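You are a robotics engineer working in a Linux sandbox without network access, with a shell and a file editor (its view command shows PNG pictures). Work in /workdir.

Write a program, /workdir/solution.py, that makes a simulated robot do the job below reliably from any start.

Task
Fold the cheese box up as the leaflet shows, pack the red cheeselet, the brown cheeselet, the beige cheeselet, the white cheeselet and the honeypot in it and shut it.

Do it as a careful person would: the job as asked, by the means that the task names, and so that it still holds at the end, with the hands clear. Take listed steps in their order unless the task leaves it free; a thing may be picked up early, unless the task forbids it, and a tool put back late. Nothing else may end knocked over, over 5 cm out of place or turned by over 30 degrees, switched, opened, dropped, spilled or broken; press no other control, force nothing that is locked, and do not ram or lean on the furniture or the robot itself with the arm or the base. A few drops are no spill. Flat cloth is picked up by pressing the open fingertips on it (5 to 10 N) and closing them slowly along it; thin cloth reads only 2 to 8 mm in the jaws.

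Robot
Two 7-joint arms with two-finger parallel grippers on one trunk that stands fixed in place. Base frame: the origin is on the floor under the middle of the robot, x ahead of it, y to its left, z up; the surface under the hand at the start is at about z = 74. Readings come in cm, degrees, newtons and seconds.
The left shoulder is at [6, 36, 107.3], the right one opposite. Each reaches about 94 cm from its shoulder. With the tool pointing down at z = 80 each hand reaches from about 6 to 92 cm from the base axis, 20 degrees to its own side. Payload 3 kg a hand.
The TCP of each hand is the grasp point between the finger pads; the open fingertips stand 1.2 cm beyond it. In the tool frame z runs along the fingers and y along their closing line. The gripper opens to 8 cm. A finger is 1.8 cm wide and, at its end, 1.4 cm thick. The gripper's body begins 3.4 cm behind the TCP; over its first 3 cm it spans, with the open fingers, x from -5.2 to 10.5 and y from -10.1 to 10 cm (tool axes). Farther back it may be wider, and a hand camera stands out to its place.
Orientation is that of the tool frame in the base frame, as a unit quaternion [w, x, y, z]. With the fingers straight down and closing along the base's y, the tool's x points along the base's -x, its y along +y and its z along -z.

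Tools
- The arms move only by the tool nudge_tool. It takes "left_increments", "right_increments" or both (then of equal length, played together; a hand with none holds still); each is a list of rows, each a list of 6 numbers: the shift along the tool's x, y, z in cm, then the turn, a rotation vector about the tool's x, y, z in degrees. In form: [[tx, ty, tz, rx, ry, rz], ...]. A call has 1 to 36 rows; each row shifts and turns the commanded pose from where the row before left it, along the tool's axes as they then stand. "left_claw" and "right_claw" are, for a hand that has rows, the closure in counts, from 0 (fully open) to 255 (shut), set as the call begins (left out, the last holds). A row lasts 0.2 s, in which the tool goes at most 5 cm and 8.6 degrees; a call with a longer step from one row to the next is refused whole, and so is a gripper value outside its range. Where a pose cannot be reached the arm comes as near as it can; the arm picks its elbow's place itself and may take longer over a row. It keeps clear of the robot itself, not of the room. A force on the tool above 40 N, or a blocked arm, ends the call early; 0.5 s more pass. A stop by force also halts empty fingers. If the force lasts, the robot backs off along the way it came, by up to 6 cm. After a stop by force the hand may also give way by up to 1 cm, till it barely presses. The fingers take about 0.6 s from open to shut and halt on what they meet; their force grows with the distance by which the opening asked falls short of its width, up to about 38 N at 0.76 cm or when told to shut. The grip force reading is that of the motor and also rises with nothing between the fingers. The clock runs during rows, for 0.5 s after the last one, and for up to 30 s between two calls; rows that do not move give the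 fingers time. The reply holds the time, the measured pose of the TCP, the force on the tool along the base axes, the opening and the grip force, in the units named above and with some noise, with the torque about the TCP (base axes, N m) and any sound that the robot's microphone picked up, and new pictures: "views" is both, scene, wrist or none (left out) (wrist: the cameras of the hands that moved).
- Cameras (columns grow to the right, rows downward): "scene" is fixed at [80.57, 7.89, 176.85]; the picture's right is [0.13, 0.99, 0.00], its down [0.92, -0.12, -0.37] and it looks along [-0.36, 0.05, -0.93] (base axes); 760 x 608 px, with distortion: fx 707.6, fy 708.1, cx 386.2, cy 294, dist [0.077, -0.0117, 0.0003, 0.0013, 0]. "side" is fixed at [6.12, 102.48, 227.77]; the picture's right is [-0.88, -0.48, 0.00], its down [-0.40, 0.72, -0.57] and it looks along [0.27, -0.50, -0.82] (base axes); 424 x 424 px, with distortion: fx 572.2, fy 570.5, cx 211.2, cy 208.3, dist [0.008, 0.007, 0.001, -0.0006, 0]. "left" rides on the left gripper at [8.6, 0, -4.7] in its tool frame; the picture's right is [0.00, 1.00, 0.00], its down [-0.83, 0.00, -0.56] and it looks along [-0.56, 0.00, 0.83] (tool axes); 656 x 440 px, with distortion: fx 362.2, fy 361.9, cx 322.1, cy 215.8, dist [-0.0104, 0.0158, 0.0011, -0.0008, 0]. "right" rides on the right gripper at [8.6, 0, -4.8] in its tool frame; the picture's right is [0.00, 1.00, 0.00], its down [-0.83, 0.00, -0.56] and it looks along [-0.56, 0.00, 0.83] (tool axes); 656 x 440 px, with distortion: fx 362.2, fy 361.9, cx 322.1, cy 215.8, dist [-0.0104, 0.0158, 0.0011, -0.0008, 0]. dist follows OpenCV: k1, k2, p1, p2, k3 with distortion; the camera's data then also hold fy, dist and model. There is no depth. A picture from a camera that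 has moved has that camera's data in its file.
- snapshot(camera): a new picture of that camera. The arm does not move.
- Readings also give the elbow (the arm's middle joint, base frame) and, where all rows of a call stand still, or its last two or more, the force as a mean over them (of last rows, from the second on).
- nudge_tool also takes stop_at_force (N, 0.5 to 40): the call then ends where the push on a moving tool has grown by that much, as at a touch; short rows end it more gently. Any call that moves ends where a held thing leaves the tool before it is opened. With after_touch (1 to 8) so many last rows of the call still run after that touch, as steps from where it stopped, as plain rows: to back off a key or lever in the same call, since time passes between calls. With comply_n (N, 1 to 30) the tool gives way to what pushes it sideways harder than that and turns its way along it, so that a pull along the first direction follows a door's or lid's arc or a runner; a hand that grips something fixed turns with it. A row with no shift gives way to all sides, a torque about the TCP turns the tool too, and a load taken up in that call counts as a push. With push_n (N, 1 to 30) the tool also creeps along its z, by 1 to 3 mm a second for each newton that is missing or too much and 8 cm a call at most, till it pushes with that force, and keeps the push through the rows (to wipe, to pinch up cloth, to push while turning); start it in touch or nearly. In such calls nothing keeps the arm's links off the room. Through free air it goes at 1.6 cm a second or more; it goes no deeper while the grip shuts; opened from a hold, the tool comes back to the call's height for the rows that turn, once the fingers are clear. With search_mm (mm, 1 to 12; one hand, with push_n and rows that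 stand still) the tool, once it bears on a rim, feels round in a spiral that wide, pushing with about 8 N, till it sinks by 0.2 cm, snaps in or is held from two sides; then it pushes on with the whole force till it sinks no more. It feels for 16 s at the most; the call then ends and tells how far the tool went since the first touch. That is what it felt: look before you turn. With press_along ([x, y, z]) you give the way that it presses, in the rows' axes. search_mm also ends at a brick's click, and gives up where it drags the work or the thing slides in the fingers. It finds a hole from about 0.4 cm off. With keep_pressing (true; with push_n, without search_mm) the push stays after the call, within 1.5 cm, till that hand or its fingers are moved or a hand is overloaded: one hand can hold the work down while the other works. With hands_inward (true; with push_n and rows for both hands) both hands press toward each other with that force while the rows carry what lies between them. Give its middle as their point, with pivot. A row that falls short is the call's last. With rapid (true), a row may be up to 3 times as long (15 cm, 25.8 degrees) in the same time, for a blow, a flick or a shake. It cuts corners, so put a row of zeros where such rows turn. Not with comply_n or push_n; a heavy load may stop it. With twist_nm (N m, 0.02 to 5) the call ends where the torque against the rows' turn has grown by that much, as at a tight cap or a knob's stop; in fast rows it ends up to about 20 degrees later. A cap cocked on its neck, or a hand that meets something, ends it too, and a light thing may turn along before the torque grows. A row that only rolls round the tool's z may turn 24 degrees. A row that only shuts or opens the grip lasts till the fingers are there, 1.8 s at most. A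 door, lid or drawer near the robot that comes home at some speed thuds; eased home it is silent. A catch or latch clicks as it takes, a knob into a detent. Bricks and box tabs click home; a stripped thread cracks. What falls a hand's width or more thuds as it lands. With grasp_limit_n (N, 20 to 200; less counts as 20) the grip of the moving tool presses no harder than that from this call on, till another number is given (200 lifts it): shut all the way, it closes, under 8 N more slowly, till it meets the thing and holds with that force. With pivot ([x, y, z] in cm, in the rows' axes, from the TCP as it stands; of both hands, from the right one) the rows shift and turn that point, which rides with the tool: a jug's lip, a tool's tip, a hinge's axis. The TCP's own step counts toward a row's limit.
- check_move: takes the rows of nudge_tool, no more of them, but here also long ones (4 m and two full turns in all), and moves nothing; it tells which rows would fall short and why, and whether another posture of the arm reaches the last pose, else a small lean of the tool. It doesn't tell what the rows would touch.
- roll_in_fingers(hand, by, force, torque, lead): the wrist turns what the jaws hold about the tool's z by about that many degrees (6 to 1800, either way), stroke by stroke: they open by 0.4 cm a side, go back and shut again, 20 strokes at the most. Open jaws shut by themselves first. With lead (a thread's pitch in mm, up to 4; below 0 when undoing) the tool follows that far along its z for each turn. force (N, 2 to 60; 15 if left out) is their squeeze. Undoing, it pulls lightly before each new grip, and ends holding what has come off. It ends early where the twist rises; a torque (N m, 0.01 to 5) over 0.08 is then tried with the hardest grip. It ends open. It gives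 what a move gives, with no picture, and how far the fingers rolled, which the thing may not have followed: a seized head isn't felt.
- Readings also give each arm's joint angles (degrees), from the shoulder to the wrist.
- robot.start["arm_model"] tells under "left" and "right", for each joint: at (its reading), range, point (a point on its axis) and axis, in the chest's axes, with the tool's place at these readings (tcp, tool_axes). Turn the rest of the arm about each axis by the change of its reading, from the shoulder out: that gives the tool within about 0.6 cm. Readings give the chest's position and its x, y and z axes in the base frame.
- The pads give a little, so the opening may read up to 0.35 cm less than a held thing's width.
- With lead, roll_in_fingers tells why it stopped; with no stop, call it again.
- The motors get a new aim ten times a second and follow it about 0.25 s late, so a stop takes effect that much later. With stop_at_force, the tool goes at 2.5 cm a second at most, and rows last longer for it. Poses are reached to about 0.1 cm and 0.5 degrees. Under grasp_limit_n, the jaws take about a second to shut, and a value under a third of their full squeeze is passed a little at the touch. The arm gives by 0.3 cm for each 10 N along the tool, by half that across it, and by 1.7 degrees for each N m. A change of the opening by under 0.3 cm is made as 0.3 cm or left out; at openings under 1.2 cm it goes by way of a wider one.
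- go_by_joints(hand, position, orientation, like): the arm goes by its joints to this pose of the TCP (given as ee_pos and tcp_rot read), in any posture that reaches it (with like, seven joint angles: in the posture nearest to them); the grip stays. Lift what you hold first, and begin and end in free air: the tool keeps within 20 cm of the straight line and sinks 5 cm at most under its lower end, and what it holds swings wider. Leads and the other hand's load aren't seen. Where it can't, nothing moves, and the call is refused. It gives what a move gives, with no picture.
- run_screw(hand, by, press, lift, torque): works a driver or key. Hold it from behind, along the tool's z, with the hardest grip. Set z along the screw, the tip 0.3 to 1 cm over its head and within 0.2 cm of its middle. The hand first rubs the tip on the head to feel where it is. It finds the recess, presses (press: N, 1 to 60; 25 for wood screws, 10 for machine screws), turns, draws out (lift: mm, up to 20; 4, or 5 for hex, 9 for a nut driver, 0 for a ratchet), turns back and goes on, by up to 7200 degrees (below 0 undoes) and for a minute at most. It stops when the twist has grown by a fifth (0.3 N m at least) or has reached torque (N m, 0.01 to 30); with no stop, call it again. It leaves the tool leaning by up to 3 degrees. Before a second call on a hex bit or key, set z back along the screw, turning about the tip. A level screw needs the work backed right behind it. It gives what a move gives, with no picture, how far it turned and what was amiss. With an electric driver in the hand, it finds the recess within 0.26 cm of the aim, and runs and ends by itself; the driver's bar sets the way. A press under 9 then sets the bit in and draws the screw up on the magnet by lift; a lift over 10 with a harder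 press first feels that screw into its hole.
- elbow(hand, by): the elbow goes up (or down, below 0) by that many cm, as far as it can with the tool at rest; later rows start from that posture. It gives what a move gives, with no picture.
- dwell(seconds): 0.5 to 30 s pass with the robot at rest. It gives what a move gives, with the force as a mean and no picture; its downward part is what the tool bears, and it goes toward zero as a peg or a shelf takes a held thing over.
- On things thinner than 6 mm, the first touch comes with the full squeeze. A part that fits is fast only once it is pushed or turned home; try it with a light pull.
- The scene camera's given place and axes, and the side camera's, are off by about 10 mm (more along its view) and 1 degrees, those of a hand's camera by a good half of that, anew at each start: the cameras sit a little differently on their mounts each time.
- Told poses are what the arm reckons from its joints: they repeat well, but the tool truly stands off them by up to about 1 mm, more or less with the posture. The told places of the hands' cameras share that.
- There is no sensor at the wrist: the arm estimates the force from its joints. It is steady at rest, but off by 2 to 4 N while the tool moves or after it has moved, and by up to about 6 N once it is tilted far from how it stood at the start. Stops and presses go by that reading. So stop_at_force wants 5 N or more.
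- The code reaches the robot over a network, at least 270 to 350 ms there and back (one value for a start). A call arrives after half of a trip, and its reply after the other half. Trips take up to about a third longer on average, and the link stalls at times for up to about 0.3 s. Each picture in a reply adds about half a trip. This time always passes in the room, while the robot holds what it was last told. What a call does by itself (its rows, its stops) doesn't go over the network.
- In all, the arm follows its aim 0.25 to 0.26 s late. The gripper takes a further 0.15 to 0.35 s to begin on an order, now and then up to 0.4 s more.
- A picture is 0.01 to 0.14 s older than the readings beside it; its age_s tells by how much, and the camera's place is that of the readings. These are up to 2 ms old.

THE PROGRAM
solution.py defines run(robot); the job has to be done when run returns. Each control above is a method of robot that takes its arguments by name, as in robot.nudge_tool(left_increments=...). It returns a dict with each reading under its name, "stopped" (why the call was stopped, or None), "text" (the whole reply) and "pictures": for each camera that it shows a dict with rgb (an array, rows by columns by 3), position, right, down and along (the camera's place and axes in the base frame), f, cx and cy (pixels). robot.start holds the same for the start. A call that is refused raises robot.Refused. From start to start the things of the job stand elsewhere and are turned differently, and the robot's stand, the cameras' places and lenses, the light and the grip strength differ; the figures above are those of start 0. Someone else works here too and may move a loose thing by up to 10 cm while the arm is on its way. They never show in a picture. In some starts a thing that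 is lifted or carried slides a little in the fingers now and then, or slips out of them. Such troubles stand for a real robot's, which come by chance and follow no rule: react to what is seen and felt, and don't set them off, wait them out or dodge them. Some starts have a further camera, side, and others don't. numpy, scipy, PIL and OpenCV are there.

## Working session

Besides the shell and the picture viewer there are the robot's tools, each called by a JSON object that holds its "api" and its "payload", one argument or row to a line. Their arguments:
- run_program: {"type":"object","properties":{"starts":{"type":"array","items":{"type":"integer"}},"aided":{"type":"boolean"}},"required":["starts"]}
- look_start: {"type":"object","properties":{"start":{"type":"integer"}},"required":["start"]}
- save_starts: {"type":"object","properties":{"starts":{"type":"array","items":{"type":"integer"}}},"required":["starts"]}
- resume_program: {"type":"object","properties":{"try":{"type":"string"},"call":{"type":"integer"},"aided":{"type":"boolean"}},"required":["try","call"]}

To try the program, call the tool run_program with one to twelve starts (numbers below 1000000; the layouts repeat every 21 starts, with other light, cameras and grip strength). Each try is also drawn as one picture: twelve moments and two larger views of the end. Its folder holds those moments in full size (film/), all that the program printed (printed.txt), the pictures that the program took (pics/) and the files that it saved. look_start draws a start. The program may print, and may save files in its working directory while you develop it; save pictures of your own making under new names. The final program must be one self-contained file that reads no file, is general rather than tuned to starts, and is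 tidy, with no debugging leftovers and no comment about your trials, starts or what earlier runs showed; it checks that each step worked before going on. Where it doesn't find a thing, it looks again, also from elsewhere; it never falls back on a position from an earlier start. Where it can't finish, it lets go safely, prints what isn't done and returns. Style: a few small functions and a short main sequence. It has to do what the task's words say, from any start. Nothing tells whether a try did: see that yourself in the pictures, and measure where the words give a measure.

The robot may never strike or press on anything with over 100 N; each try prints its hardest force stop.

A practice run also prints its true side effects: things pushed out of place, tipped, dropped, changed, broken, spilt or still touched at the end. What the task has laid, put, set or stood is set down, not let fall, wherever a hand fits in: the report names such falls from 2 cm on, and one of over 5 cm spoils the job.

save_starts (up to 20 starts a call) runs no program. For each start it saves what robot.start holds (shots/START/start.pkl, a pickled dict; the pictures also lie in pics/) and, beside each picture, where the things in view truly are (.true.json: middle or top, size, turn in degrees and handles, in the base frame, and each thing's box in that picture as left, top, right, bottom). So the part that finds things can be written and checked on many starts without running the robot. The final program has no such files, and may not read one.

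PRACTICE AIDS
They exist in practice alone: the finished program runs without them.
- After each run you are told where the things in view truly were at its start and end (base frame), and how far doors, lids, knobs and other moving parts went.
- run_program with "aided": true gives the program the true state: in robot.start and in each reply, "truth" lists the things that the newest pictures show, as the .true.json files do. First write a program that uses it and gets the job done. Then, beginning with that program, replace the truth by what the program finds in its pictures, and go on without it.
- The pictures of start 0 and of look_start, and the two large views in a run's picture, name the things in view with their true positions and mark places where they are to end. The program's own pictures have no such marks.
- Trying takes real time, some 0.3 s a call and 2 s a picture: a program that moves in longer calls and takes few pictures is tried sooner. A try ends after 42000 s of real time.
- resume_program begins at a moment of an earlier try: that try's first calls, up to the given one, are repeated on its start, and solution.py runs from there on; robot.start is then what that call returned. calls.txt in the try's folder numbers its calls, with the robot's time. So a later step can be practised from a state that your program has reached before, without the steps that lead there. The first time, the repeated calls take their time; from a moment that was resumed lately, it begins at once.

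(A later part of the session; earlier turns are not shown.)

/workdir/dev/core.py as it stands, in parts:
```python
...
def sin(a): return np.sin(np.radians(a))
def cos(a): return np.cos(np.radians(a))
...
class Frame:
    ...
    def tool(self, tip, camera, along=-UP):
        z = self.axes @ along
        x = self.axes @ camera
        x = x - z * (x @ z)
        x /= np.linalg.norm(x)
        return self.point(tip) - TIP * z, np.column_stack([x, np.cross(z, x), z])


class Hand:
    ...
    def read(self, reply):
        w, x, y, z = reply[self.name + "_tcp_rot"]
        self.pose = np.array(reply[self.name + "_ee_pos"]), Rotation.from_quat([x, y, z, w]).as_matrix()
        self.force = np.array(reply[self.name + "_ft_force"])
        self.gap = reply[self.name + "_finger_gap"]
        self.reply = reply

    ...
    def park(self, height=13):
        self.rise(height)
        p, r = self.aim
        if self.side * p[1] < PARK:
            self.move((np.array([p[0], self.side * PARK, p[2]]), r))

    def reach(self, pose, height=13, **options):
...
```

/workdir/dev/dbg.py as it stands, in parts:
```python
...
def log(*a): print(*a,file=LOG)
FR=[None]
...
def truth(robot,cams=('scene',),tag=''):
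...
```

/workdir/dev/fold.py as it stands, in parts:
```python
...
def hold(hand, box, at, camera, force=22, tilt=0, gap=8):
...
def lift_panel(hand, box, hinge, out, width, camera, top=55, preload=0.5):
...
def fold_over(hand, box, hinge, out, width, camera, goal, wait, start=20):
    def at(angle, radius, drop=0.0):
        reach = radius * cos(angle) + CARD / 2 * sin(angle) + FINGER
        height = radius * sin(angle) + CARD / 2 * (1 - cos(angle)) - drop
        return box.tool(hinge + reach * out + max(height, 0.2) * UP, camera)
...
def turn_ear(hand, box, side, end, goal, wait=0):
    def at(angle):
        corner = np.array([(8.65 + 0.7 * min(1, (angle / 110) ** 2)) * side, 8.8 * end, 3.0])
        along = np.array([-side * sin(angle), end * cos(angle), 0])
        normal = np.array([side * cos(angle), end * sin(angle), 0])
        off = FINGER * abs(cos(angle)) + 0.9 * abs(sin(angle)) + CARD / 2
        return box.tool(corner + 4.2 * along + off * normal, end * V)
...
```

```bash
cd /workdir && dev/lg | grep RES; dev/lg | grep -E "limit at|blocked" | cut -c1-300;  dev/lg | grep -o -E "\(row [0-9]+: [^;]*" | sed 's/row [0-9]*//' | sort | uniq -c; python3 -c "
import pickle
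d=pickle.load(open('shots/15/start.pkl','rb'))
import json
for s in ('left','right'): print(json.dumps(d['arm_model'][s]))"
```

```text
RES far left ez None y0 -12 holder left True False [-0.01 -6.11  7.98] [ 25.  15. 124.] [ 10. -35. 140.]
RES far left ez None y0 -12 holder right True True [0.04 0.07 0.  ] [ 36.  25. 114.] [ 21. -26. 134.]
RES far left ez None y0 12 holder left True False [-0.01 -0.66  7.98] [ 32.  46. 123.] [ 16. -21. 134.]
RES far left ez None y0 12 holder right True True [ 0.03  0.05 -0.02] [ 35.  48. 115.] [ 21. -16. 128.]
RES far left ez 120 y0 -12 holder left True True [ 0.03 -0.21  0.11] [ 35.  27. 120.] [ 17. -25. 136.]
RES far left ez 120 y0 -12 holder right True True [ 0.08 -0.01  0.09] [ 37.  27. 112.] [  5.  -6. 120.]
RES far left ez 120 y0 12 holder left True True [-0.02 -0.19  0.14] [ 33.  51. 118.] [  7. -10. 127.]
RES far left ez 120 y0 12 holder right True True [ 0.06 -0.01  0.04] [ 35.  48. 116.] [  8.  -6. 120.]
RES far right ez None y0 -12 holder right True False [ 0.03 12.23  7.95] [ 30.  44. 128.] [ 22. -19. 130.]
RES far right ez None y0 -12 holder left True False [ 0.03 -0.13  4.11] [ 36.  31. 120.] [ 21. -11. 122.]
RES far right ez None y0 12 holder right True False [ 8.51 14.01  4.55] [ 20.  52. 132.] [ 18.  -9. 120.]
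RES far right ez None y0 12 holder left True False [-0.02 -2.01  7.91] [ 29.  45. 128.] [ 32. -23. 123.]
RES far right ez 120 y0 -12 holder right True True [-0.02  0.02 -0.06] [ 35.  32. 121.] [ 33. -50. 120.]
RES far right ez 120 y0 -12 holder left True True [-0.07  0.07 -0.07] [ 35.  30. 121.] [ 35. -49. 112.]
RES far right ez 120 y0 12 holder right True True [ 0.01  0.01 -0.04] [ 28.  47. 129.] [ 35. -27. 120.]
RES far right ez 120 y0 12 holder left True True [-0.06 -0.01  0.  ] [ 31.  53. 120.] [ 36. -26. 114.]
     10 (: the arm would meet the other arm
{"at": [-0.2, -30.59, 5.5, 153.09, 3.29, 57.52, 2.83], "range": [[-164.0, 164.0], [-99.0, 99.0], [-164.0, 164.0], [6.0, 174.0], [-164.0, 164.0], [-33.0, 179.0], [-209.0, 119.0]], "point": [[6.0, 36.0, 0.0], [6.0, 36.0, 0.0], [-10.08, 35.94, 27.2], [-3.01, 35.18, 31.38], [33.72, 32.93, 17.65], [33.72, 32.93, 17.65], [42.49, 32.51, 6.94]], "axis": [[0.0, 0.0, -1.0], [-0.0035, 1.0, 0.0], [0.5089, 0.0018, -0.8608], [0.0791, 0.9957, 0.0488], [-0.8418, 0.0405, 0.5383], [0.0483, 0.9988, 0.0005], [0.0014, -0.0006, 1.0]], "slides": [false, false, false, false, false, false, false], "tcp": [42.48, 32.52, -3.06], "tool_axes": [[-1.0, -0.001, 0.0014], [-0.001, 1.0, 0.0006], [-0.0014, 0.0006, -1.0]]}
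{"at": [29.38, -3.43, 4.41, 131.72, 0.35, 51.69, 33.59], "range": [[-164.0, 164.0], [-99.0, 99.0], [-164.0, 164.0], [6.0, 174.0], [-164.0, 164.0], [-33.0, 179.0], [-209.0, 119.0]], "point": [[6.0, -36.0, 0.0], [6.0, -36.0, 0.0], [4.35, -36.93, 31.54], [11.2, -32.35, 32.04], [40.54, -12.81, 14.71], [40.54, -12.81, 14.71], [47.87, -7.95, 4.01]], "axis": [[0.0, 0.0, 1.0], [-0.4906, 0.8714, 0.0], [-0.0521, -0.0293, 0.9982], [-0.556, 0.8312, -0.0046], [0.6539, 0.434, -0.6198], [-0.5529, 0.8332, 0.0001], [0.0, 0.0002, -1.0]], "slides": [false, false, false, false, false, false, false], "tcp": [47.87, -7.94, -5.99], "tool_axes": [[-1.0, 0.0004, 0.0], [0.0004, 1.0, 0.0002], [0.0, 0.0002, -1.0]]}
```

```bash
cd /workdir && cat dev/core.py && cat dev/dbg.py
```

```text
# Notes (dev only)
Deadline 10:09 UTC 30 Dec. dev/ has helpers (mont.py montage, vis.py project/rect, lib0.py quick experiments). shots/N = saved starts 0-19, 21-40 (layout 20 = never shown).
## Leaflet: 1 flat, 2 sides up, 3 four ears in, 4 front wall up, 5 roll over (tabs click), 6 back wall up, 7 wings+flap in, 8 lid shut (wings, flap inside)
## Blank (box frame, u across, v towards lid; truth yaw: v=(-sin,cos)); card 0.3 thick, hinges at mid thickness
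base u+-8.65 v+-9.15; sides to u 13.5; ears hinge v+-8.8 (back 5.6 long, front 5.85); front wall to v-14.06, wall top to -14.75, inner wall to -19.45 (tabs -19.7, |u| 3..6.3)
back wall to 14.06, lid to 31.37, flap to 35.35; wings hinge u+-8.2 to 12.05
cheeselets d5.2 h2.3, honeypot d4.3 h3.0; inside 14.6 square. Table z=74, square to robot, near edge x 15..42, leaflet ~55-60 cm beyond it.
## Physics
TCP z at touch: table +1.25, card +1.49. Crease: rest ~ 0.6*(max-13deg); 0.43 Ncm/deg for 17 cm crease.
import numpy as np
import cv2
from scipy.spatial.transform import Rotation

HANDS = ("left", "right")
TIP = 1.25
TABLE = 74.0
PARK = 28
UP = np.array([0.0, 0.0, 1.0])
U = np.array([1.0, 0.0, 0.0])
V = np.array([0.0, 1.0, 0.0])


class Failed(Exception):
    pass


def sin(a): return np.sin(np.radians(a))
def cos(a): return np.cos(np.radians(a))
def turn(axis, a): return Rotation.from_rotvec(np.radians(a) * np.asarray(axis, float)).as_matrix()
def span(a, b, step): return np.linspace(a, b, int(np.ceil(abs(b - a) / step)) + 1)


class Frame:
    def __init__(self, origin, u, v):
        self.origin = np.array(origin, float)
        self.axes = np.column_stack([u, v, UP])

    def point(self, p): return self.origin + np.asarray(p, float) @ self.axes.T
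    def local(self, p): return (np.asarray(p, float) - self.origin) @ self.axes

    def tool(self, tip, camera, along=-UP):
        z = self.axes @ along
        x = self.axes @ camera
        x = x - z * (x @ z)
        x /= np.linalg.norm(x)
        return self.point(tip) - TIP * z, np.column_stack([x, np.cross(z, x), z])


class Hand:
    def __init__(self, robot, name):
        self.robot, self.name = robot, name
        self.side = 1 if name == "left" else -1
        self.read(robot.start)
        self.aim = self.pose
        self.pressing = False

    def read(self, reply):
        w, x, y, z = reply[self.name + "_tcp_rot"]
        self.pose = np.array(reply[self.name + "_ee_pos"]), Rotation.from_quat([x, y, z, w]).as_matrix()
        self.force = np.array(reply[self.name + "_ft_force"])
        self.gap = reply[self.name + "_finger_gap"]
        self.reply = reply

    def tip(self): return self.pose[0] + TIP * self.pose[1][:, 2]

    def rows(self, poses, step):
        (p0, r0), rows = self.aim, []
        for p, r in poses:
            spin = Rotation.from_matrix(r0.T @ r).as_rotvec()
            n = int(max(np.linalg.norm(p - p0) / step, np.degrees(np.linalg.norm(spin)) / 8.4)) + 1
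            for i in range(n):
                axes = r0 @ Rotation.from_rotvec(spin * i / n).as_matrix()
                rows.append(np.r_[(p - p0) @ axes / n, np.degrees(spin) / n].tolist())
            p0, r0 = p, r
        self.aim = p0, r0
        return rows

    def play(self, rows, gap=None, **options):
        if gap is not None:
            options[self.name + "_claw"] = int(round(255 * (1 - gap / 8)))
        for i in range(0, len(rows), 36):
            self.read(self.robot.nudge_tool(**{self.name + "_increments": rows[i:i + 36]}, **options))
            if self.reply["stopped"] or "out of reach" in self.reply["text"]:
                self.aim = self.pose
                return False
        return True

    def move(self, *poses, step=4.5, **options):
        return self.play(self.rows(poses, step), **options)

    def shift(self, by, **options):
        return self.move((self.aim[0] + by, self.aim[1]), **options)

    def feel(self, by, force=6, step=0.15):
        return not self.shift(by, step=step, stop_at_force=force)

    def grip(self, gap, **options):
        self.play([[0.0] * 6], gap=gap, **options)

    def rise(self, height):
        self.aim = self.pose if self.pressing else self.aim
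        if self.pressing:
            self.pressing = False
            self.shift(1.5 * UP, step=0.8)
            self.aim = self.pose
        lack = TABLE + height + TIP - self.aim[0][2]
        if lack > 0.1:
            self.shift(lack * UP)

    def park(self, height=13):
        self.rise(height)
        p, r = self.aim
        if self.side * p[1] < PARK:
            self.move((np.array([p[0], self.side * PARK, p[2]]), r))

    def reach(self, pose, height=13, **options):
        p, r = pose
        self.rise(height)
        here, now = self.aim
        top = np.array([p[0], p[1], max(TABLE + height + TIP, p[2])])
        way = [(top, r), pose]
        if np.trace(now.T @ r) < 2.7 or abs(here[0] - p[0]) > 12:
            self.park(height)
            here = self.aim[0]
            way.insert(0, (np.array([p[0], here[1], top[2]]), r))
            if now[:, 0] @ r[:, 0] < -0.5:
                way.insert(0, (here, Frame([0, 0, 0], U, V).tool([0, 0, 0], self.side * V)[1]))
        return self.move(*way, **options)
np.set_printoptions(precision=2,suppress=True,linewidth=200)
LOG=open('log.txt','w',buffering=1)
def log(*a): print(*a,file=LOG)
FR=[None]
NCALL=[0]
_play=Hand.play
def play(self,rows,gap=None,**o):
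    aim=self.aim
    ok=_play(self,rows,gap,**o)
    fr=FR[0]
    loc=(lambda p:fr.local(p)) if fr else (lambda p:p)
    ax=fr.axes if fr else np.eye(3)
    log('t%.1f'%self.reply['time'],self.name[0].upper(),len(rows),'tip',loc(self.tip()),'err',(self.pose[0]-aim[0])@ax,'r%.1f'%np.degrees(Rotation.from_matrix(self.pose[1].T@aim[1]).magnitude()),'F',self.force@ax,'g%.2f'%self.gap,'oF',np.array(self.reply[('left' if self.name=='right' else 'right')+'_ft_force'])@ax,('STOP '+self.reply['stopped'][11:75] if self.reply['stopped'] else ''),self.reply.get('sound',''),[l for l in self.reply['text'].split('\n') if any(w in l for w in ('sound','heard','short','click','reach'))] or '')
    return ok
Hand.play=play
SHORT=lambda n:''.join(w[0] for w in n[11:].split()).upper()
def truth(robot,cams=('scene',),tag=''):
    T={}
    for c in cams:
        r=robot.snapshot(camera=c)
        for t in r.get('truth',[]): T[t['name']]=t
    b=T.get('cheese box',{})
    log('   TRUTH',tag,b.get('centre'),b.get('yaw'),b.get('tilt'),' '.join('%s=%.1f'%(SHORT(n),t['now']) for n,t in sorted(T.items()) if 'now' in t))
    return T

def _pts(p,r):
    B=[(-3,3,-10.1,10.1,-10.5,-3.4),(-5.2,10.5,-2.6,2.6,-9,-3.4),(-5.5,5.5,-5.5,5.5,-25,-10.5)]
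    return B,p,r
def clearance(a,b):
    best=99
    for (B1,p1,r1),(B2,p2,r2) in ((_pts(*a),_pts(*b)),(_pts(*b),_pts(*a))):
        P=np.array([[x,y,z] for c in B1 for x in np.linspace(c[0],c[1],5) for y in np.linspace(c[2],c[3],7) for z in np.linspace(c[4],c[5],4)])
        Q=(P@r1.T+p1-p2)@r2
        for c in B2:
            lo,hi=np.array(c[0::2]),np.array(c[1::2])
            best=min(best,np.linalg.norm(np.maximum(0,np.maximum(lo-Q,Q-hi)),axis=1).min())
    return best
_rows=Hand.rows
def rows(self,poses,step):
    o='left' if self.name=='right' else 'right'
    rp=LAST[0] or self.reply
    w,x,y,z=rp[o+'_tcp_rot']; other=np.array(rp[o+'_ee_pos']),Rotation.from_quat([x,y,z,w]).as_matrix()
    prev=self.aim; m=99
    for q in poses:
        if min(np.linalg.norm(q[0]-other[0]),np.linalg.norm(prev[0]-other[0]))<45:
            n=int(np.linalg.norm(q[0]-prev[0])/2.5)+1
            m=min([m]+[clearance((prev[0]+(q[0]-prev[0])*(i+1)/n,q[1]),other) for i in range(n)])
        prev=q
    if m<1.5: log('RES CLEARANCE %.1f'%m,self.name,FR[0].local(poses[-1][0]))
    if m<0.2: raise Failed('hands would touch')
    return _rows(self,poses,step)
Hand.rows=rows
LAST=[None]
_read=Hand.read
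def read(self,reply):
    LAST[0]=reply; _read(self,reply)
Hand.read=read
```

```bash
cd /workdir && cat dev/fold.py && cat dev/exp_full.py && cat dev/exp.py && cat dev/mk dev/lg dev/tr && cat dev/vis.py dev/mont.py && ls runs
```

```text
CARD = 0.3
FINGER = 1.38
STILL = [[0.0] * 6]


def hold(hand, box, at, camera, force=22, tilt=0, gap=8):
    along = camera * sin(tilt) - UP * cos(tilt)
    hand.reach(box.tool([at[0], at[1], 1.0], camera, along), gap=gap)
    if not hand.feel(-1.5 * UP):
        raise Failed("no card")
    down = (hand.aim[1].T @ -UP).round(3).tolist()
    hand.play(STILL * 4, push_n=force, keep_pressing=True, press_along=down)
    for _ in range(2):
        give = hand.rows([(hand.aim[0] + hand.force * [0.02, 0.02, 0], hand.aim[1])], 1)
        hand.play(give + STILL * 2, push_n=force, keep_pressing=True, press_along=down)
    hand.pressing = True


def lift_panel(hand, box, hinge, out, width, camera, top=55, preload=0.5):
    start = hinge + (width + FINGER + 0.7) * out
    hand.reach(box.tool(start + 0.6 * UP, camera), gap=0)
    hand.feel(-1.1 * UP)
    floor = hand.tip()[2]
    hand.shift(0.1 * UP)
    o = box.axes @ out
    hand.feel(-1.6 * o)
    off = (box.local(hand.tip()) - hinge) @ out - FINGER - width
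    p, r = hand.aim
    p = p + (floor - hand.tip()[2]) * UP
    at = lambda a: (p - width * o + (width - preload) * (cos(a) * o + sin(a) * UP), r)
    hand.move(at(0), step=0.2)
    hand.move(*[at(a) for a in span(3, top, 3)])
    TR('lifted')
    hand.move(*[at(a) for a in span(top, top * 0.55, 6)])
    hand.shift(1.2 * o + 0.6 * UP, step=0.5)
    return off


def fold_over(hand, box, hinge, out, width, camera, goal, wait, start=20):
    def at(angle, radius, drop=0.0):
        reach = radius * cos(angle) + CARD / 2 * sin(angle) + FINGER
        height = radius * sin(angle) + CARD / 2 * (1 - cos(angle)) - drop
        return box.tool(hinge + reach * out + max(height, 0.2) * UP, camera)
    hand.reach(at(start, width + 0.8, 1.4), gap=0)
    hand.move(*[at(a, width, 1.1) for a in span(start, 90, 5)], *[at(a, width - 1.1) for a in span(95, goal, 5)])
    if wait:
        hand.robot.dwell(seconds=wait)
    TR('over')
    hand.move(*[at(a, width - 1.1) for a in span(goal, 90, 8)], at(60, width, 1.1))
    hand.shift(6 * UP)
    TR('rest')


def turn_ear(hand, box, side, end, goal, wait=0):
    def at(angle):
        corner = np.array([(8.65 + 0.7 * min(1, (angle / 110) ** 2)) * side, 8.8 * end, 3.0])
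        along = np.array([-side * sin(angle), end * cos(angle), 0])
        normal = np.array([side * cos(angle), end * sin(angle), 0])
        off = FINGER * abs(cos(angle)) + 0.9 * abs(sin(angle)) + CARD / 2
        return box.tool(corner + 4.2 * along + off * normal, end * V)
    p, r = at(0)
    hand.reach((p + 2.5 * side * box.axes @ U, r), gap=0)
    hand.move(*[at(a) for a in span(0, goal, 6)])
    if wait:
        hand.robot.dwell(seconds=wait)
    TR('ear over')
    hand.move(*[at(a) for a in span(goal, 60, 10)])
    hand.shift(6 * UP)
    TR('ear rest')
def run(robot):
    global TR
    K,F=Hand(robot,'left'),Hand(robot,'right'); L,R=K,F
    box=Frame([51.5,5.8,74.0],[cos(2.5),sin(2.5),0],[-sin(2.5),cos(2.5),0]); FR[0]=box
    W=[K]
    TR=lambda tag:truth(robot,[W[0].name],tag)
    L.park(); R.park()
    hold(L,box,(4.5,2),U); W[0]=R
    log('off',lift_panel(R,box,np.array([-8.65,-2,0]),-U,4.85,-V))
    R.park(); L.park()
    hold(R,box,(-4.5,-2),-U); W[0]=L
    log('off',lift_panel(L,box,np.array([8.65,2,0]),U,4.85,V))
    L.park(); hold(F,box,(0,-18.3),-V)
    for s,w in ((1,5),(-1,30)):
        fold_over(K,box,np.array([s*8.65,-3,0]),s*U,4.85,V,138,w)
    turn_ear(K,box,-1,1,135); turn_ear(K,box,1,1,150)
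    hold(K,box,(0,19),V); W[0]=F
    turn_ear(F,box,-1,-1,135,3); turn_ear(F,box,1,-1,135,10)
    F.park()
    hold(K,box,(0,12.4),-U)
    log('off',lift_panel(F,box,np.array([0,-9.15,0]),-V,10.3,-U,top=55,preload=0.4))
    TR('rest')
def elbow(hand,z):
    now=hand.reply[hand.name+'_elbow'][2]
    if abs(now-z)>2: hand.read(hand.robot.elbow(hand=hand.name,by=z-now))
def run(robot):
    L,R=Hand(robot,'left'),Hand(robot,'right')
    w=Frame([0,0,74.0],U,V); FR[0]=w
    L.park(); R.park()
    for far,near in ((L,R),(R,L)):
      s=far.side
      for ez in (None,120):
        for y0 in (-12,12):
            for H,M,hp,mp in ((far,near,w.tool([56,y0+2*s,4],U),w.tool([38.5,y0-2*s,4],-s*V)),(near,far,w.tool([47,y0-2*s,4],-U),w.tool([64.5,y0+2*s,4],s*V))):
                a=H.reach(hp,height=10)
                if ez: elbow(H,ez)
                b=M.reach(mp,height=12)
                log('RES far',far.name,'ez',ez,'y0',y0,'holder',H.name,a,b,(M.pose[0]-mp[0]),np.array(M.reply['left_elbow']).round(),np.array(M.reply['right_elbow']).round())
                M.park(10); H.park()
                if ez: elbow(H,136)
#!/bin/bash
cd /workdir; cat dev/core.py dev/dbg.py dev/fold.py dev/exp.py > solution.py; python3 -m py_compile solution.py
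#!/bin/bash
cat $(ls -d /workdir/runs/* | tail -1)/log.txt
#!/bin/bash
# truth lines with the call before, compact
/workdir/dev/lg | grep -B1 -E "TRUTH|^off|RES" | grep -v '^--' | sed -E 's/ [A-Z]+=-?0\.[0-4]//g; s/ STOP.*/ STOP/; s/  +/ /g' | cut -c1-${1:-135}
import cv2,numpy as np,json
def loadpic(p):
    d=json.load(open(p.replace('.png','.json'))); d['rgb']=cv2.imread(p)[:,:,::-1].copy(); return d
def project(c,P):
    P=np.asarray(P,float)-np.array(c['position'])
    z=P@np.array(c['along']); x=P@np.array(c['right'])/z; y=P@np.array(c['down'])/z
    k1,k2,p1,p2,k3=c.get('dist',[0]*5); r2=x*x+y*y; g=1+r2*(k1+r2*(k2+r2*k3))
    return np.stack([c['cx']+c['f']*(x*g+2*p1*x*y+p2*(r2+2*x*x)),c['cy']+c.get('fy',c['f'])*(y*g+p1*(r2+2*y*y)+2*p2*x*y)],-1)
def rect(c,o,yaw,ur,vr,s,z=74.3):
    u,v=np.meshgrid(np.arange(ur[0],ur[1],1/s),np.arange(vr[1],vr[0],-1/s))
    a=np.radians(yaw)
    P=np.stack([o[0]+u*np.cos(a)-v*np.sin(a),o[1]+u*np.sin(a)+v*np.cos(a),0*u+z],-1)
    m=project(c,P).astype(np.float32)
    return cv2.remap(c['rgb'],m[...,0],m[...,1],cv2.INTER_LINEAR)
import cv2,numpy as np,sys,pickle
def mont(ims,cols,scale=1.0):
    h=max(i.shape[0] for i in ims); w=max(i.shape[1] for i in ims)
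    rows=(len(ims)+cols-1)//cols
    o=np.zeros((rows*h,cols*w,3),np.uint8)
    for k,i in enumerate(ims):
        o[(k//cols)*h:(k//cols)*h+i.shape[0],(k%cols)*w:(k%cols)*w+i.shape[1]]=i
    return cv2.resize(o,None,fx=scale,fy=scale,interpolation=cv2.INTER_AREA)
if __name__=='__main__':
    for a in range(0,20,6):
        ims=[]
        for s in range(a,min(a+6,20)):
            d=pickle.load(open(f'shots/{s}/start.pkl','rb'))
            im=d['pictures']['scene']['rgb'][:,:,::-1].copy()
            cv2.putText(im,str(s),(10,30),0,1,(0,255,255),2)
            ims.append(im)
        cv2.imwrite(f'dev/m{a}.png',mont(ims,3,0.85))
002_start18
003_start18
004_start15
005_start15
006_start15
007_start15
009_start15
010_start15
011_start15
012_start15
013_start15
014_start15
015_start15
016_start15
017_start15
018_start15
019_start15
020_start15
021_start15
022_start15
023_start15
024_start15
```

View /workdir/start0/pics/000_scene.png

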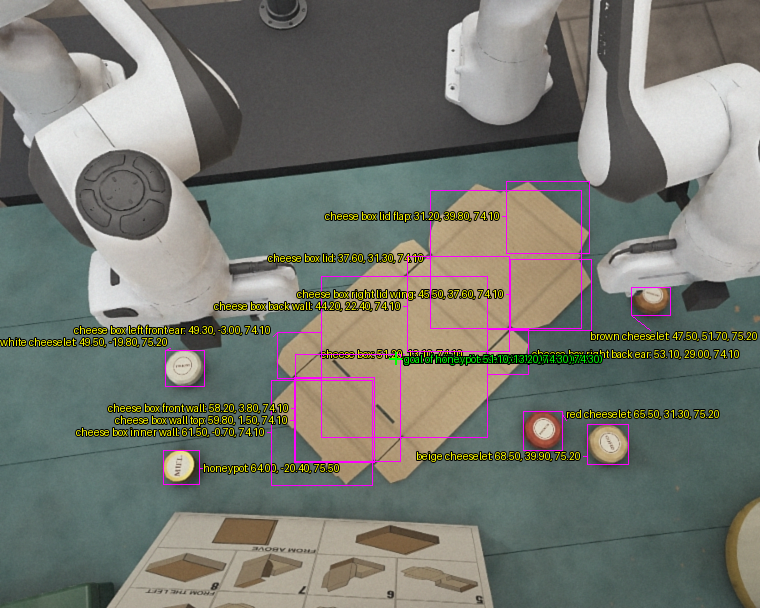

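```bash
cd /workdir && ls dev runs/023_start15 runs/023_start15/film runs/016_start15 && cat shots/15/pics/*scene.true.json | head -c 5000
```

```text
dev:
a.png
b.png
core.py
dbg.py
exp.py
exp_full.py
fold.py
lg
lib0.py
m0.png
m12.png
m18.png
m6.png
mk
mont.py
tr
vis.py

runs/016_start15:
calls.txt
film
film.png
log.txt
pics
printed.txt
solution.py

runs/023_start15:
calls.txt
film
film.png
log.txt
pics
printed.txt
solution.py

runs/023_start15/film:
00_0s.png
01_21s.png
02_41s.png
03_58s.png
04_78s.png
05_98s.png
06_121s.png
07_171s.png
08_205s.png
09_230s.png
10_273s.png
11_316s.png
{"time_s": 0.0, "things": [{"name": "cheese box", "centre": [51.5, 5.8, 74.1], "size": [17.3, 18.3, 0.3], "yaw": 3.0, "tilt": 0, "foot_top_z": [74.0, 74.3], "box": [351, 269, 478, 393]}, {"name": "red cheeselet", "centre": [44.6, 47.6, 75.2], "size": [5.2, 5.2, 2.3], "yaw": 106.0, "tilt": 0, "foot_top_z": [74.0, 76.3]}, {"name": "cheese box inside", "top": [51.5, 6.0, 74.3], "size": [14.6, 14.6], "yaw": 3.0}, {"name": "brown cheeselet", "centre": [63.6, 48.2, 75.2], "size": [5.2, 5.2, 2.3], "yaw": 24.0, "tilt": 0, "foot_top_z": [74.0, 76.3], "box": [148, 310, 182, 341]}, {"name": "beige cheeselet", "centre": [75.3, 31.6, 75.2], "size": [5.2, 5.2, 2.3], "yaw": 150.0, "tilt": 0, "foot_top_z": [74.0, 76.3], "box": [227, 225, 258, 255]}, {"name": "white cheeselet", "centre": [60.9, -23.9, 75.2], "size": [5.2, 5.2, 2.3], "yaw": -144.0, "tilt": 0, "foot_top_z": [74.0, 76.3], "box": [543, 223, 575, 252]}, {"name": "honeypot", "centre": [79.2, -22.6, 75.5], "size": [4.3, 4.3, 3.0], "yaw": 165.0, "tilt": 0, "foot_top_z": [74.0, 77.0], "box": [510, 131, 536, 160]}, {"name": "cheese box wall top", "centre": [52.1, -8.6, 74.1], "moves": "turns", "axis": [-1.0, -0.04, 0.0], "pivot": [52.1, -8.2, 74.1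], "now": -0.0, "shut_open": [90.0, 0.0], "box": [473, 262, 507, 351]}, {"name": "cheese box front wall", "centre": [52.0, -5.8, 74.1], "moves": "turns", "axis": [-1.0, -0.04, 0.0], "pivot": [51.9, -3.3, 74.1], "now": -0.0, "shut_open": [90.0, 0.0], "box": [447, 261, 505, 361]}, {"name": "cheese box inner wall", "centre": [52.2, -11.3, 74.1], "handles": [[52.3, -12.9, 74.1]], "moves": "turns", "axis": [-1.0, -0.04, 0.0], "pivot": [52.1, -8.9, 74.1], "now": 0.0, "shut_open": [90.0, 0.0], "box": [477, 256, 531, 351]}, {"name": "cheese box left front ear", "centre": [40.9, -6.4, 74.1], "handles": [[42.0, -8.7, 74.1]], "moves": "turns", "axis": [-1.0, -0.04, 0.0], "pivot": [40.7, -3.5, 74.1], "now": -0.0, "shut_open": [90.0, 0.0], "box": [477, 354, 515, 388]}, {"name": "cheese box left lid wing", "centre": [40.4, 28.4, 74.1], "handles": [[38.9, 29.4, 74.1]], "moves": "turns", "axis": [-0.04, 1.0, 0.0], "pivot": [42.3, 28.2, 74.1], "now": 0.0, "shut_open": [90.0, 0.0], "box": [273, 400, 349, 449]}, {"name": "cheese box left side", "centre": [40.4, 5.3, 74.1], "moves": "turns", "axis": [-0.04, 1.0, 0.0], "pivot": [42.8, 5.4, 74.1], "now": 0.0, "shut_open": [90.0, 0.0], "box": [381, 362, 486, 420]}, {"name": "cheese box right front ear", "centre": [63.1, -5.4, 74.1], "handles": [[62.8, -7.7, 74.1]], "moves": "turns", "axis": [-1.0, -0.04, 0.0], "pivot": [63.0, -2.5, 74.1], "now": -0.0, "shut_open": [90.0, 0.0], "box": [438, 240, 476, 269]}, {"name": "cheese box lid", "centre": [50.5, 28.5, 74.1], "moves": "turns", "axis": [1.0, 0.04, 0.0], "pivot": [50.9, 19.9, 74.1], "now": 0.0, "shut_open": [90.0, 0.0], "box": [232, 310, 352, 414]}, {"name": "cheese box lid flap", "centre": [50.0, 39.1, 74.1], "handles": [[49.9, 40.4, 74.1]], "moves": "turns", "axis": [1.0, 0.04, 0.0], "pivot":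 [50.1, 37.1, 74.1], "now": 0.0, "shut_open": [90.0, 0.0], "box": [212, 342, 254, 416]}]}
```

```bash
cd /workdir && cat > dev/exp.py <<'EOF'
def elbow(hand,z):
    now=hand.reply[hand.name+'_elbow'][2]
    if abs(now-z)>2: hand.read(hand.robot.elbow(hand=hand.name,by=z-now))
def run(robot):
    global TR
    K,F=Hand(robot,'left'),Hand(robot,'right'); L,R=K,F
    box=Frame([51.5,5.8,74.0],[cos(2.5),sin(2.5),0],[-sin(2.5),cos(2.5),0]); FR[0]=box
    W=[K]
    TR=lambda tag:truth(robot,[W[0].name],tag)
    L.park(); R.park()
    L.reach(box.tool([4.5,2,3],U),gap=8); elbow(L,120)
    hold(L,box,(4.5,2),U); W[0]=R
    log('off',lift_panel(R,box,np.array([-8.65,-2,0]),-U,4.85,-V))
    R.park(); L.park()
    hold(R,box,(-4.5,-2),-U); W[0]=L
    log('off',lift_panel(L,box,np.array([8.65,2,0]),U,4.85,V))
    L.park(); hold(F,box,(0,-18.3),-V)
    for s,w in ((1,25),(-1,25)):
        fold_over(K,box,np.array([s*8.65,-3,0]),s*U,4.85,V,142,w)
    turn_ear(K,box,-1,1,140); turn_ear(K,box,1,1,140)
    hold(K,box,(0,19),V); W[0]=F
    turn_ear(F,box,-1,-1,140); turn_ear(F,box,1,-1,140)
    F.park()
    hold(K,box,(0,12.4),-U)
    log('off',lift_panel(F,box,np.array([0,-9.15,0]),-V,10.3,-U,top=55,preload=0.4))
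    truth(robot,['scene','left','right'],'end')
EOF
python3 - <<'EOF'
import re
s=open('/workdir/dev/fold.py').read()
s=s.replace("hand.reach(box.tool([at[0], at[1], 1.0], camera, along), gap=gap)","hand.reach(box.tool([at[0], at[1], 1.0], camera, along), gap=gap)")
open('/workdir/dev/fold.py','w').write(s)
EOF
dev/mk
```

```text
(no output)
```

{"api": "run_program", "payload": {
  "starts": [15],
  "aided": true
}}

```text
start 15: the program ran to its end; ended at 313 s after 122 calls; force stops 2, the hardest at 45 N; side effects: pw box is still touched; pw box lid is still touched; picture: runs/025_start15/film.png
truly, at the start (base frame, cm): cheese box middle [51.5, 5.8, 74.1], turned 3.0 degrees; red cheeselet middle [44.6, 47.6, 75.2], turned 106.0 degrees; cheese box inside top [51.5, 6.0, 74.3], turned 3.0 degrees; brown cheeselet middle [63.6, 48.2, 75.2], turned 24.0 degrees; beige cheeselet middle [75.3, 31.6, 75.2], turned 150.0 degrees; white cheeselet middle [60.9, -23.9, 75.2], turned -144.0 degrees; honeypot middle [79.2, -22.6, 75.5], turned 165.0 degrees; cheese box wall top middle [52.1, -8.6, 74.1], turned to -0.0 degrees (shut 90.0, open 0.0); cheese box front wall middle [52.0, -5.8, 74.1], turned to -0.0 degrees (shut 90.0, open 0.0); cheese box inner wall middle [52.2, -11.3, 74.1], turned to 0.0 degrees (shut 90.0, open 0.0); cheese box left front ear middle [40.9, -6.4, 74.1], turned to -0.0 degrees (shut 90.0, open 0.0); cheese box left lid wing middle [40.4, 28.4, 74.1], turned to 0.0 degrees (shut 90.0, open 0.0); cheese box left side middle [40.4, 5.3, 74.1], turned to 0.0 degrees (shut 90.0, open 0.0); cheese box right front ear middle [63.1, -5.4, 74.1], turned to -0.0 degrees (shut 90.0, open 0.0); cheese box lid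 middle [50.5, 28.5, 74.1], turned to 0.0 degrees (shut 90.0, open 0.0); cheese box lid flap middle [50.0, 39.1, 74.1], turned to 0.0 degrees (shut 90.0, open 0.0)
truly, at the end (base frame, cm): cheese box middle [51.4, 5.9, 74.1], turned 2.0 degrees; red cheeselet middle [44.6, 47.6, 75.2], turned 106.0 degrees; cheese box inside top [51.4, 6.1, 74.3], turned 2.0 degrees; brown cheeselet middle [63.6, 48.2, 75.2], turned 24.0 degrees; beige cheeselet middle [75.3, 31.6, 75.2], turned 150.0 degrees; white cheeselet middle [60.9, -23.9, 75.2], turned -144.0 degrees; honeypot middle [79.2, -22.6, 75.5], turned 165.0 degrees; cheese box back wall middle [50.9, 17.5, 74.1], turned to -0.0 degrees (shut 90.0, open 0.0); cheese box inner wall middle [52.1, -10.9, 76.6], turned to 0.7 degrees (shut 90.0, open 0.0); cheese box wall top middle [52.0, -8.2, 75.7], turned to 0.5 degrees (shut 90.0, open 0.0); cheese box front wall middle [51.9, -5.6, 74.9], turned to 17.2 degrees (shut 90.0, open 0.0); cheese box lid middle [50.4, 28.6, 74.1], turned to 0.0 degrees (shut 90.0, open 0.0); cheese box right back ear middle [62.0, 18.0, 74.2], turned to 0.0 degrees (shut 90.0, open 0.0); cheese box left back ear middle [39.8, 17.0, 74.2], turned to 0.0 degrees (shut 90.0, open 0.0); cheese box right lid wing middle [60.5, 29.4, 74.2], turned to 0.1 degrees (shut 90.0, open 0.0); cheese box left lid wing middle [40.3, 28.5, 74.2], turned to 0.1 degrees (shut 90.0, open 0.0)
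truly, parts that move: cheese box wall top turns from 90 (shut) to 0 (open) degrees: -0 at the start, -0 to 14.2 on the way, 0.5 at the end; cheese box front wall turns from 90 (shut) to 0 (open) degrees: -0 at the start, -0 to 41.1 on the way, 17.2 at the end; cheese box inner wall turns from 90 (shut) to 0 (open) degrees: 0 at the start, 0 to 13 on the way, 0.7 at the end; cheese box left front ear turns from 90 (shut) to 0 (open) degrees: -0 at the start, -0 to -0 on the way, 0 at the end; cheese box left lid wing turns from 90 (shut) to 0 (open) degrees: 0 at the start, 0 to 0.1 on the way, 0.1 at the end; cheese box left side turns from 90 (shut) to 0 (open) degrees: 0 at the start, 0 to 0 on the way, 0 at the end; cheese box right front ear turns from 90 (shut) to 0 (open) degrees: -0 at the start, -0 to -0 on the way, 0 at the end; cheese box lid turns from 90 (shut) to 0 (open) degrees: 0 at the start, 0 to 0 on the way, 0 at the end
```

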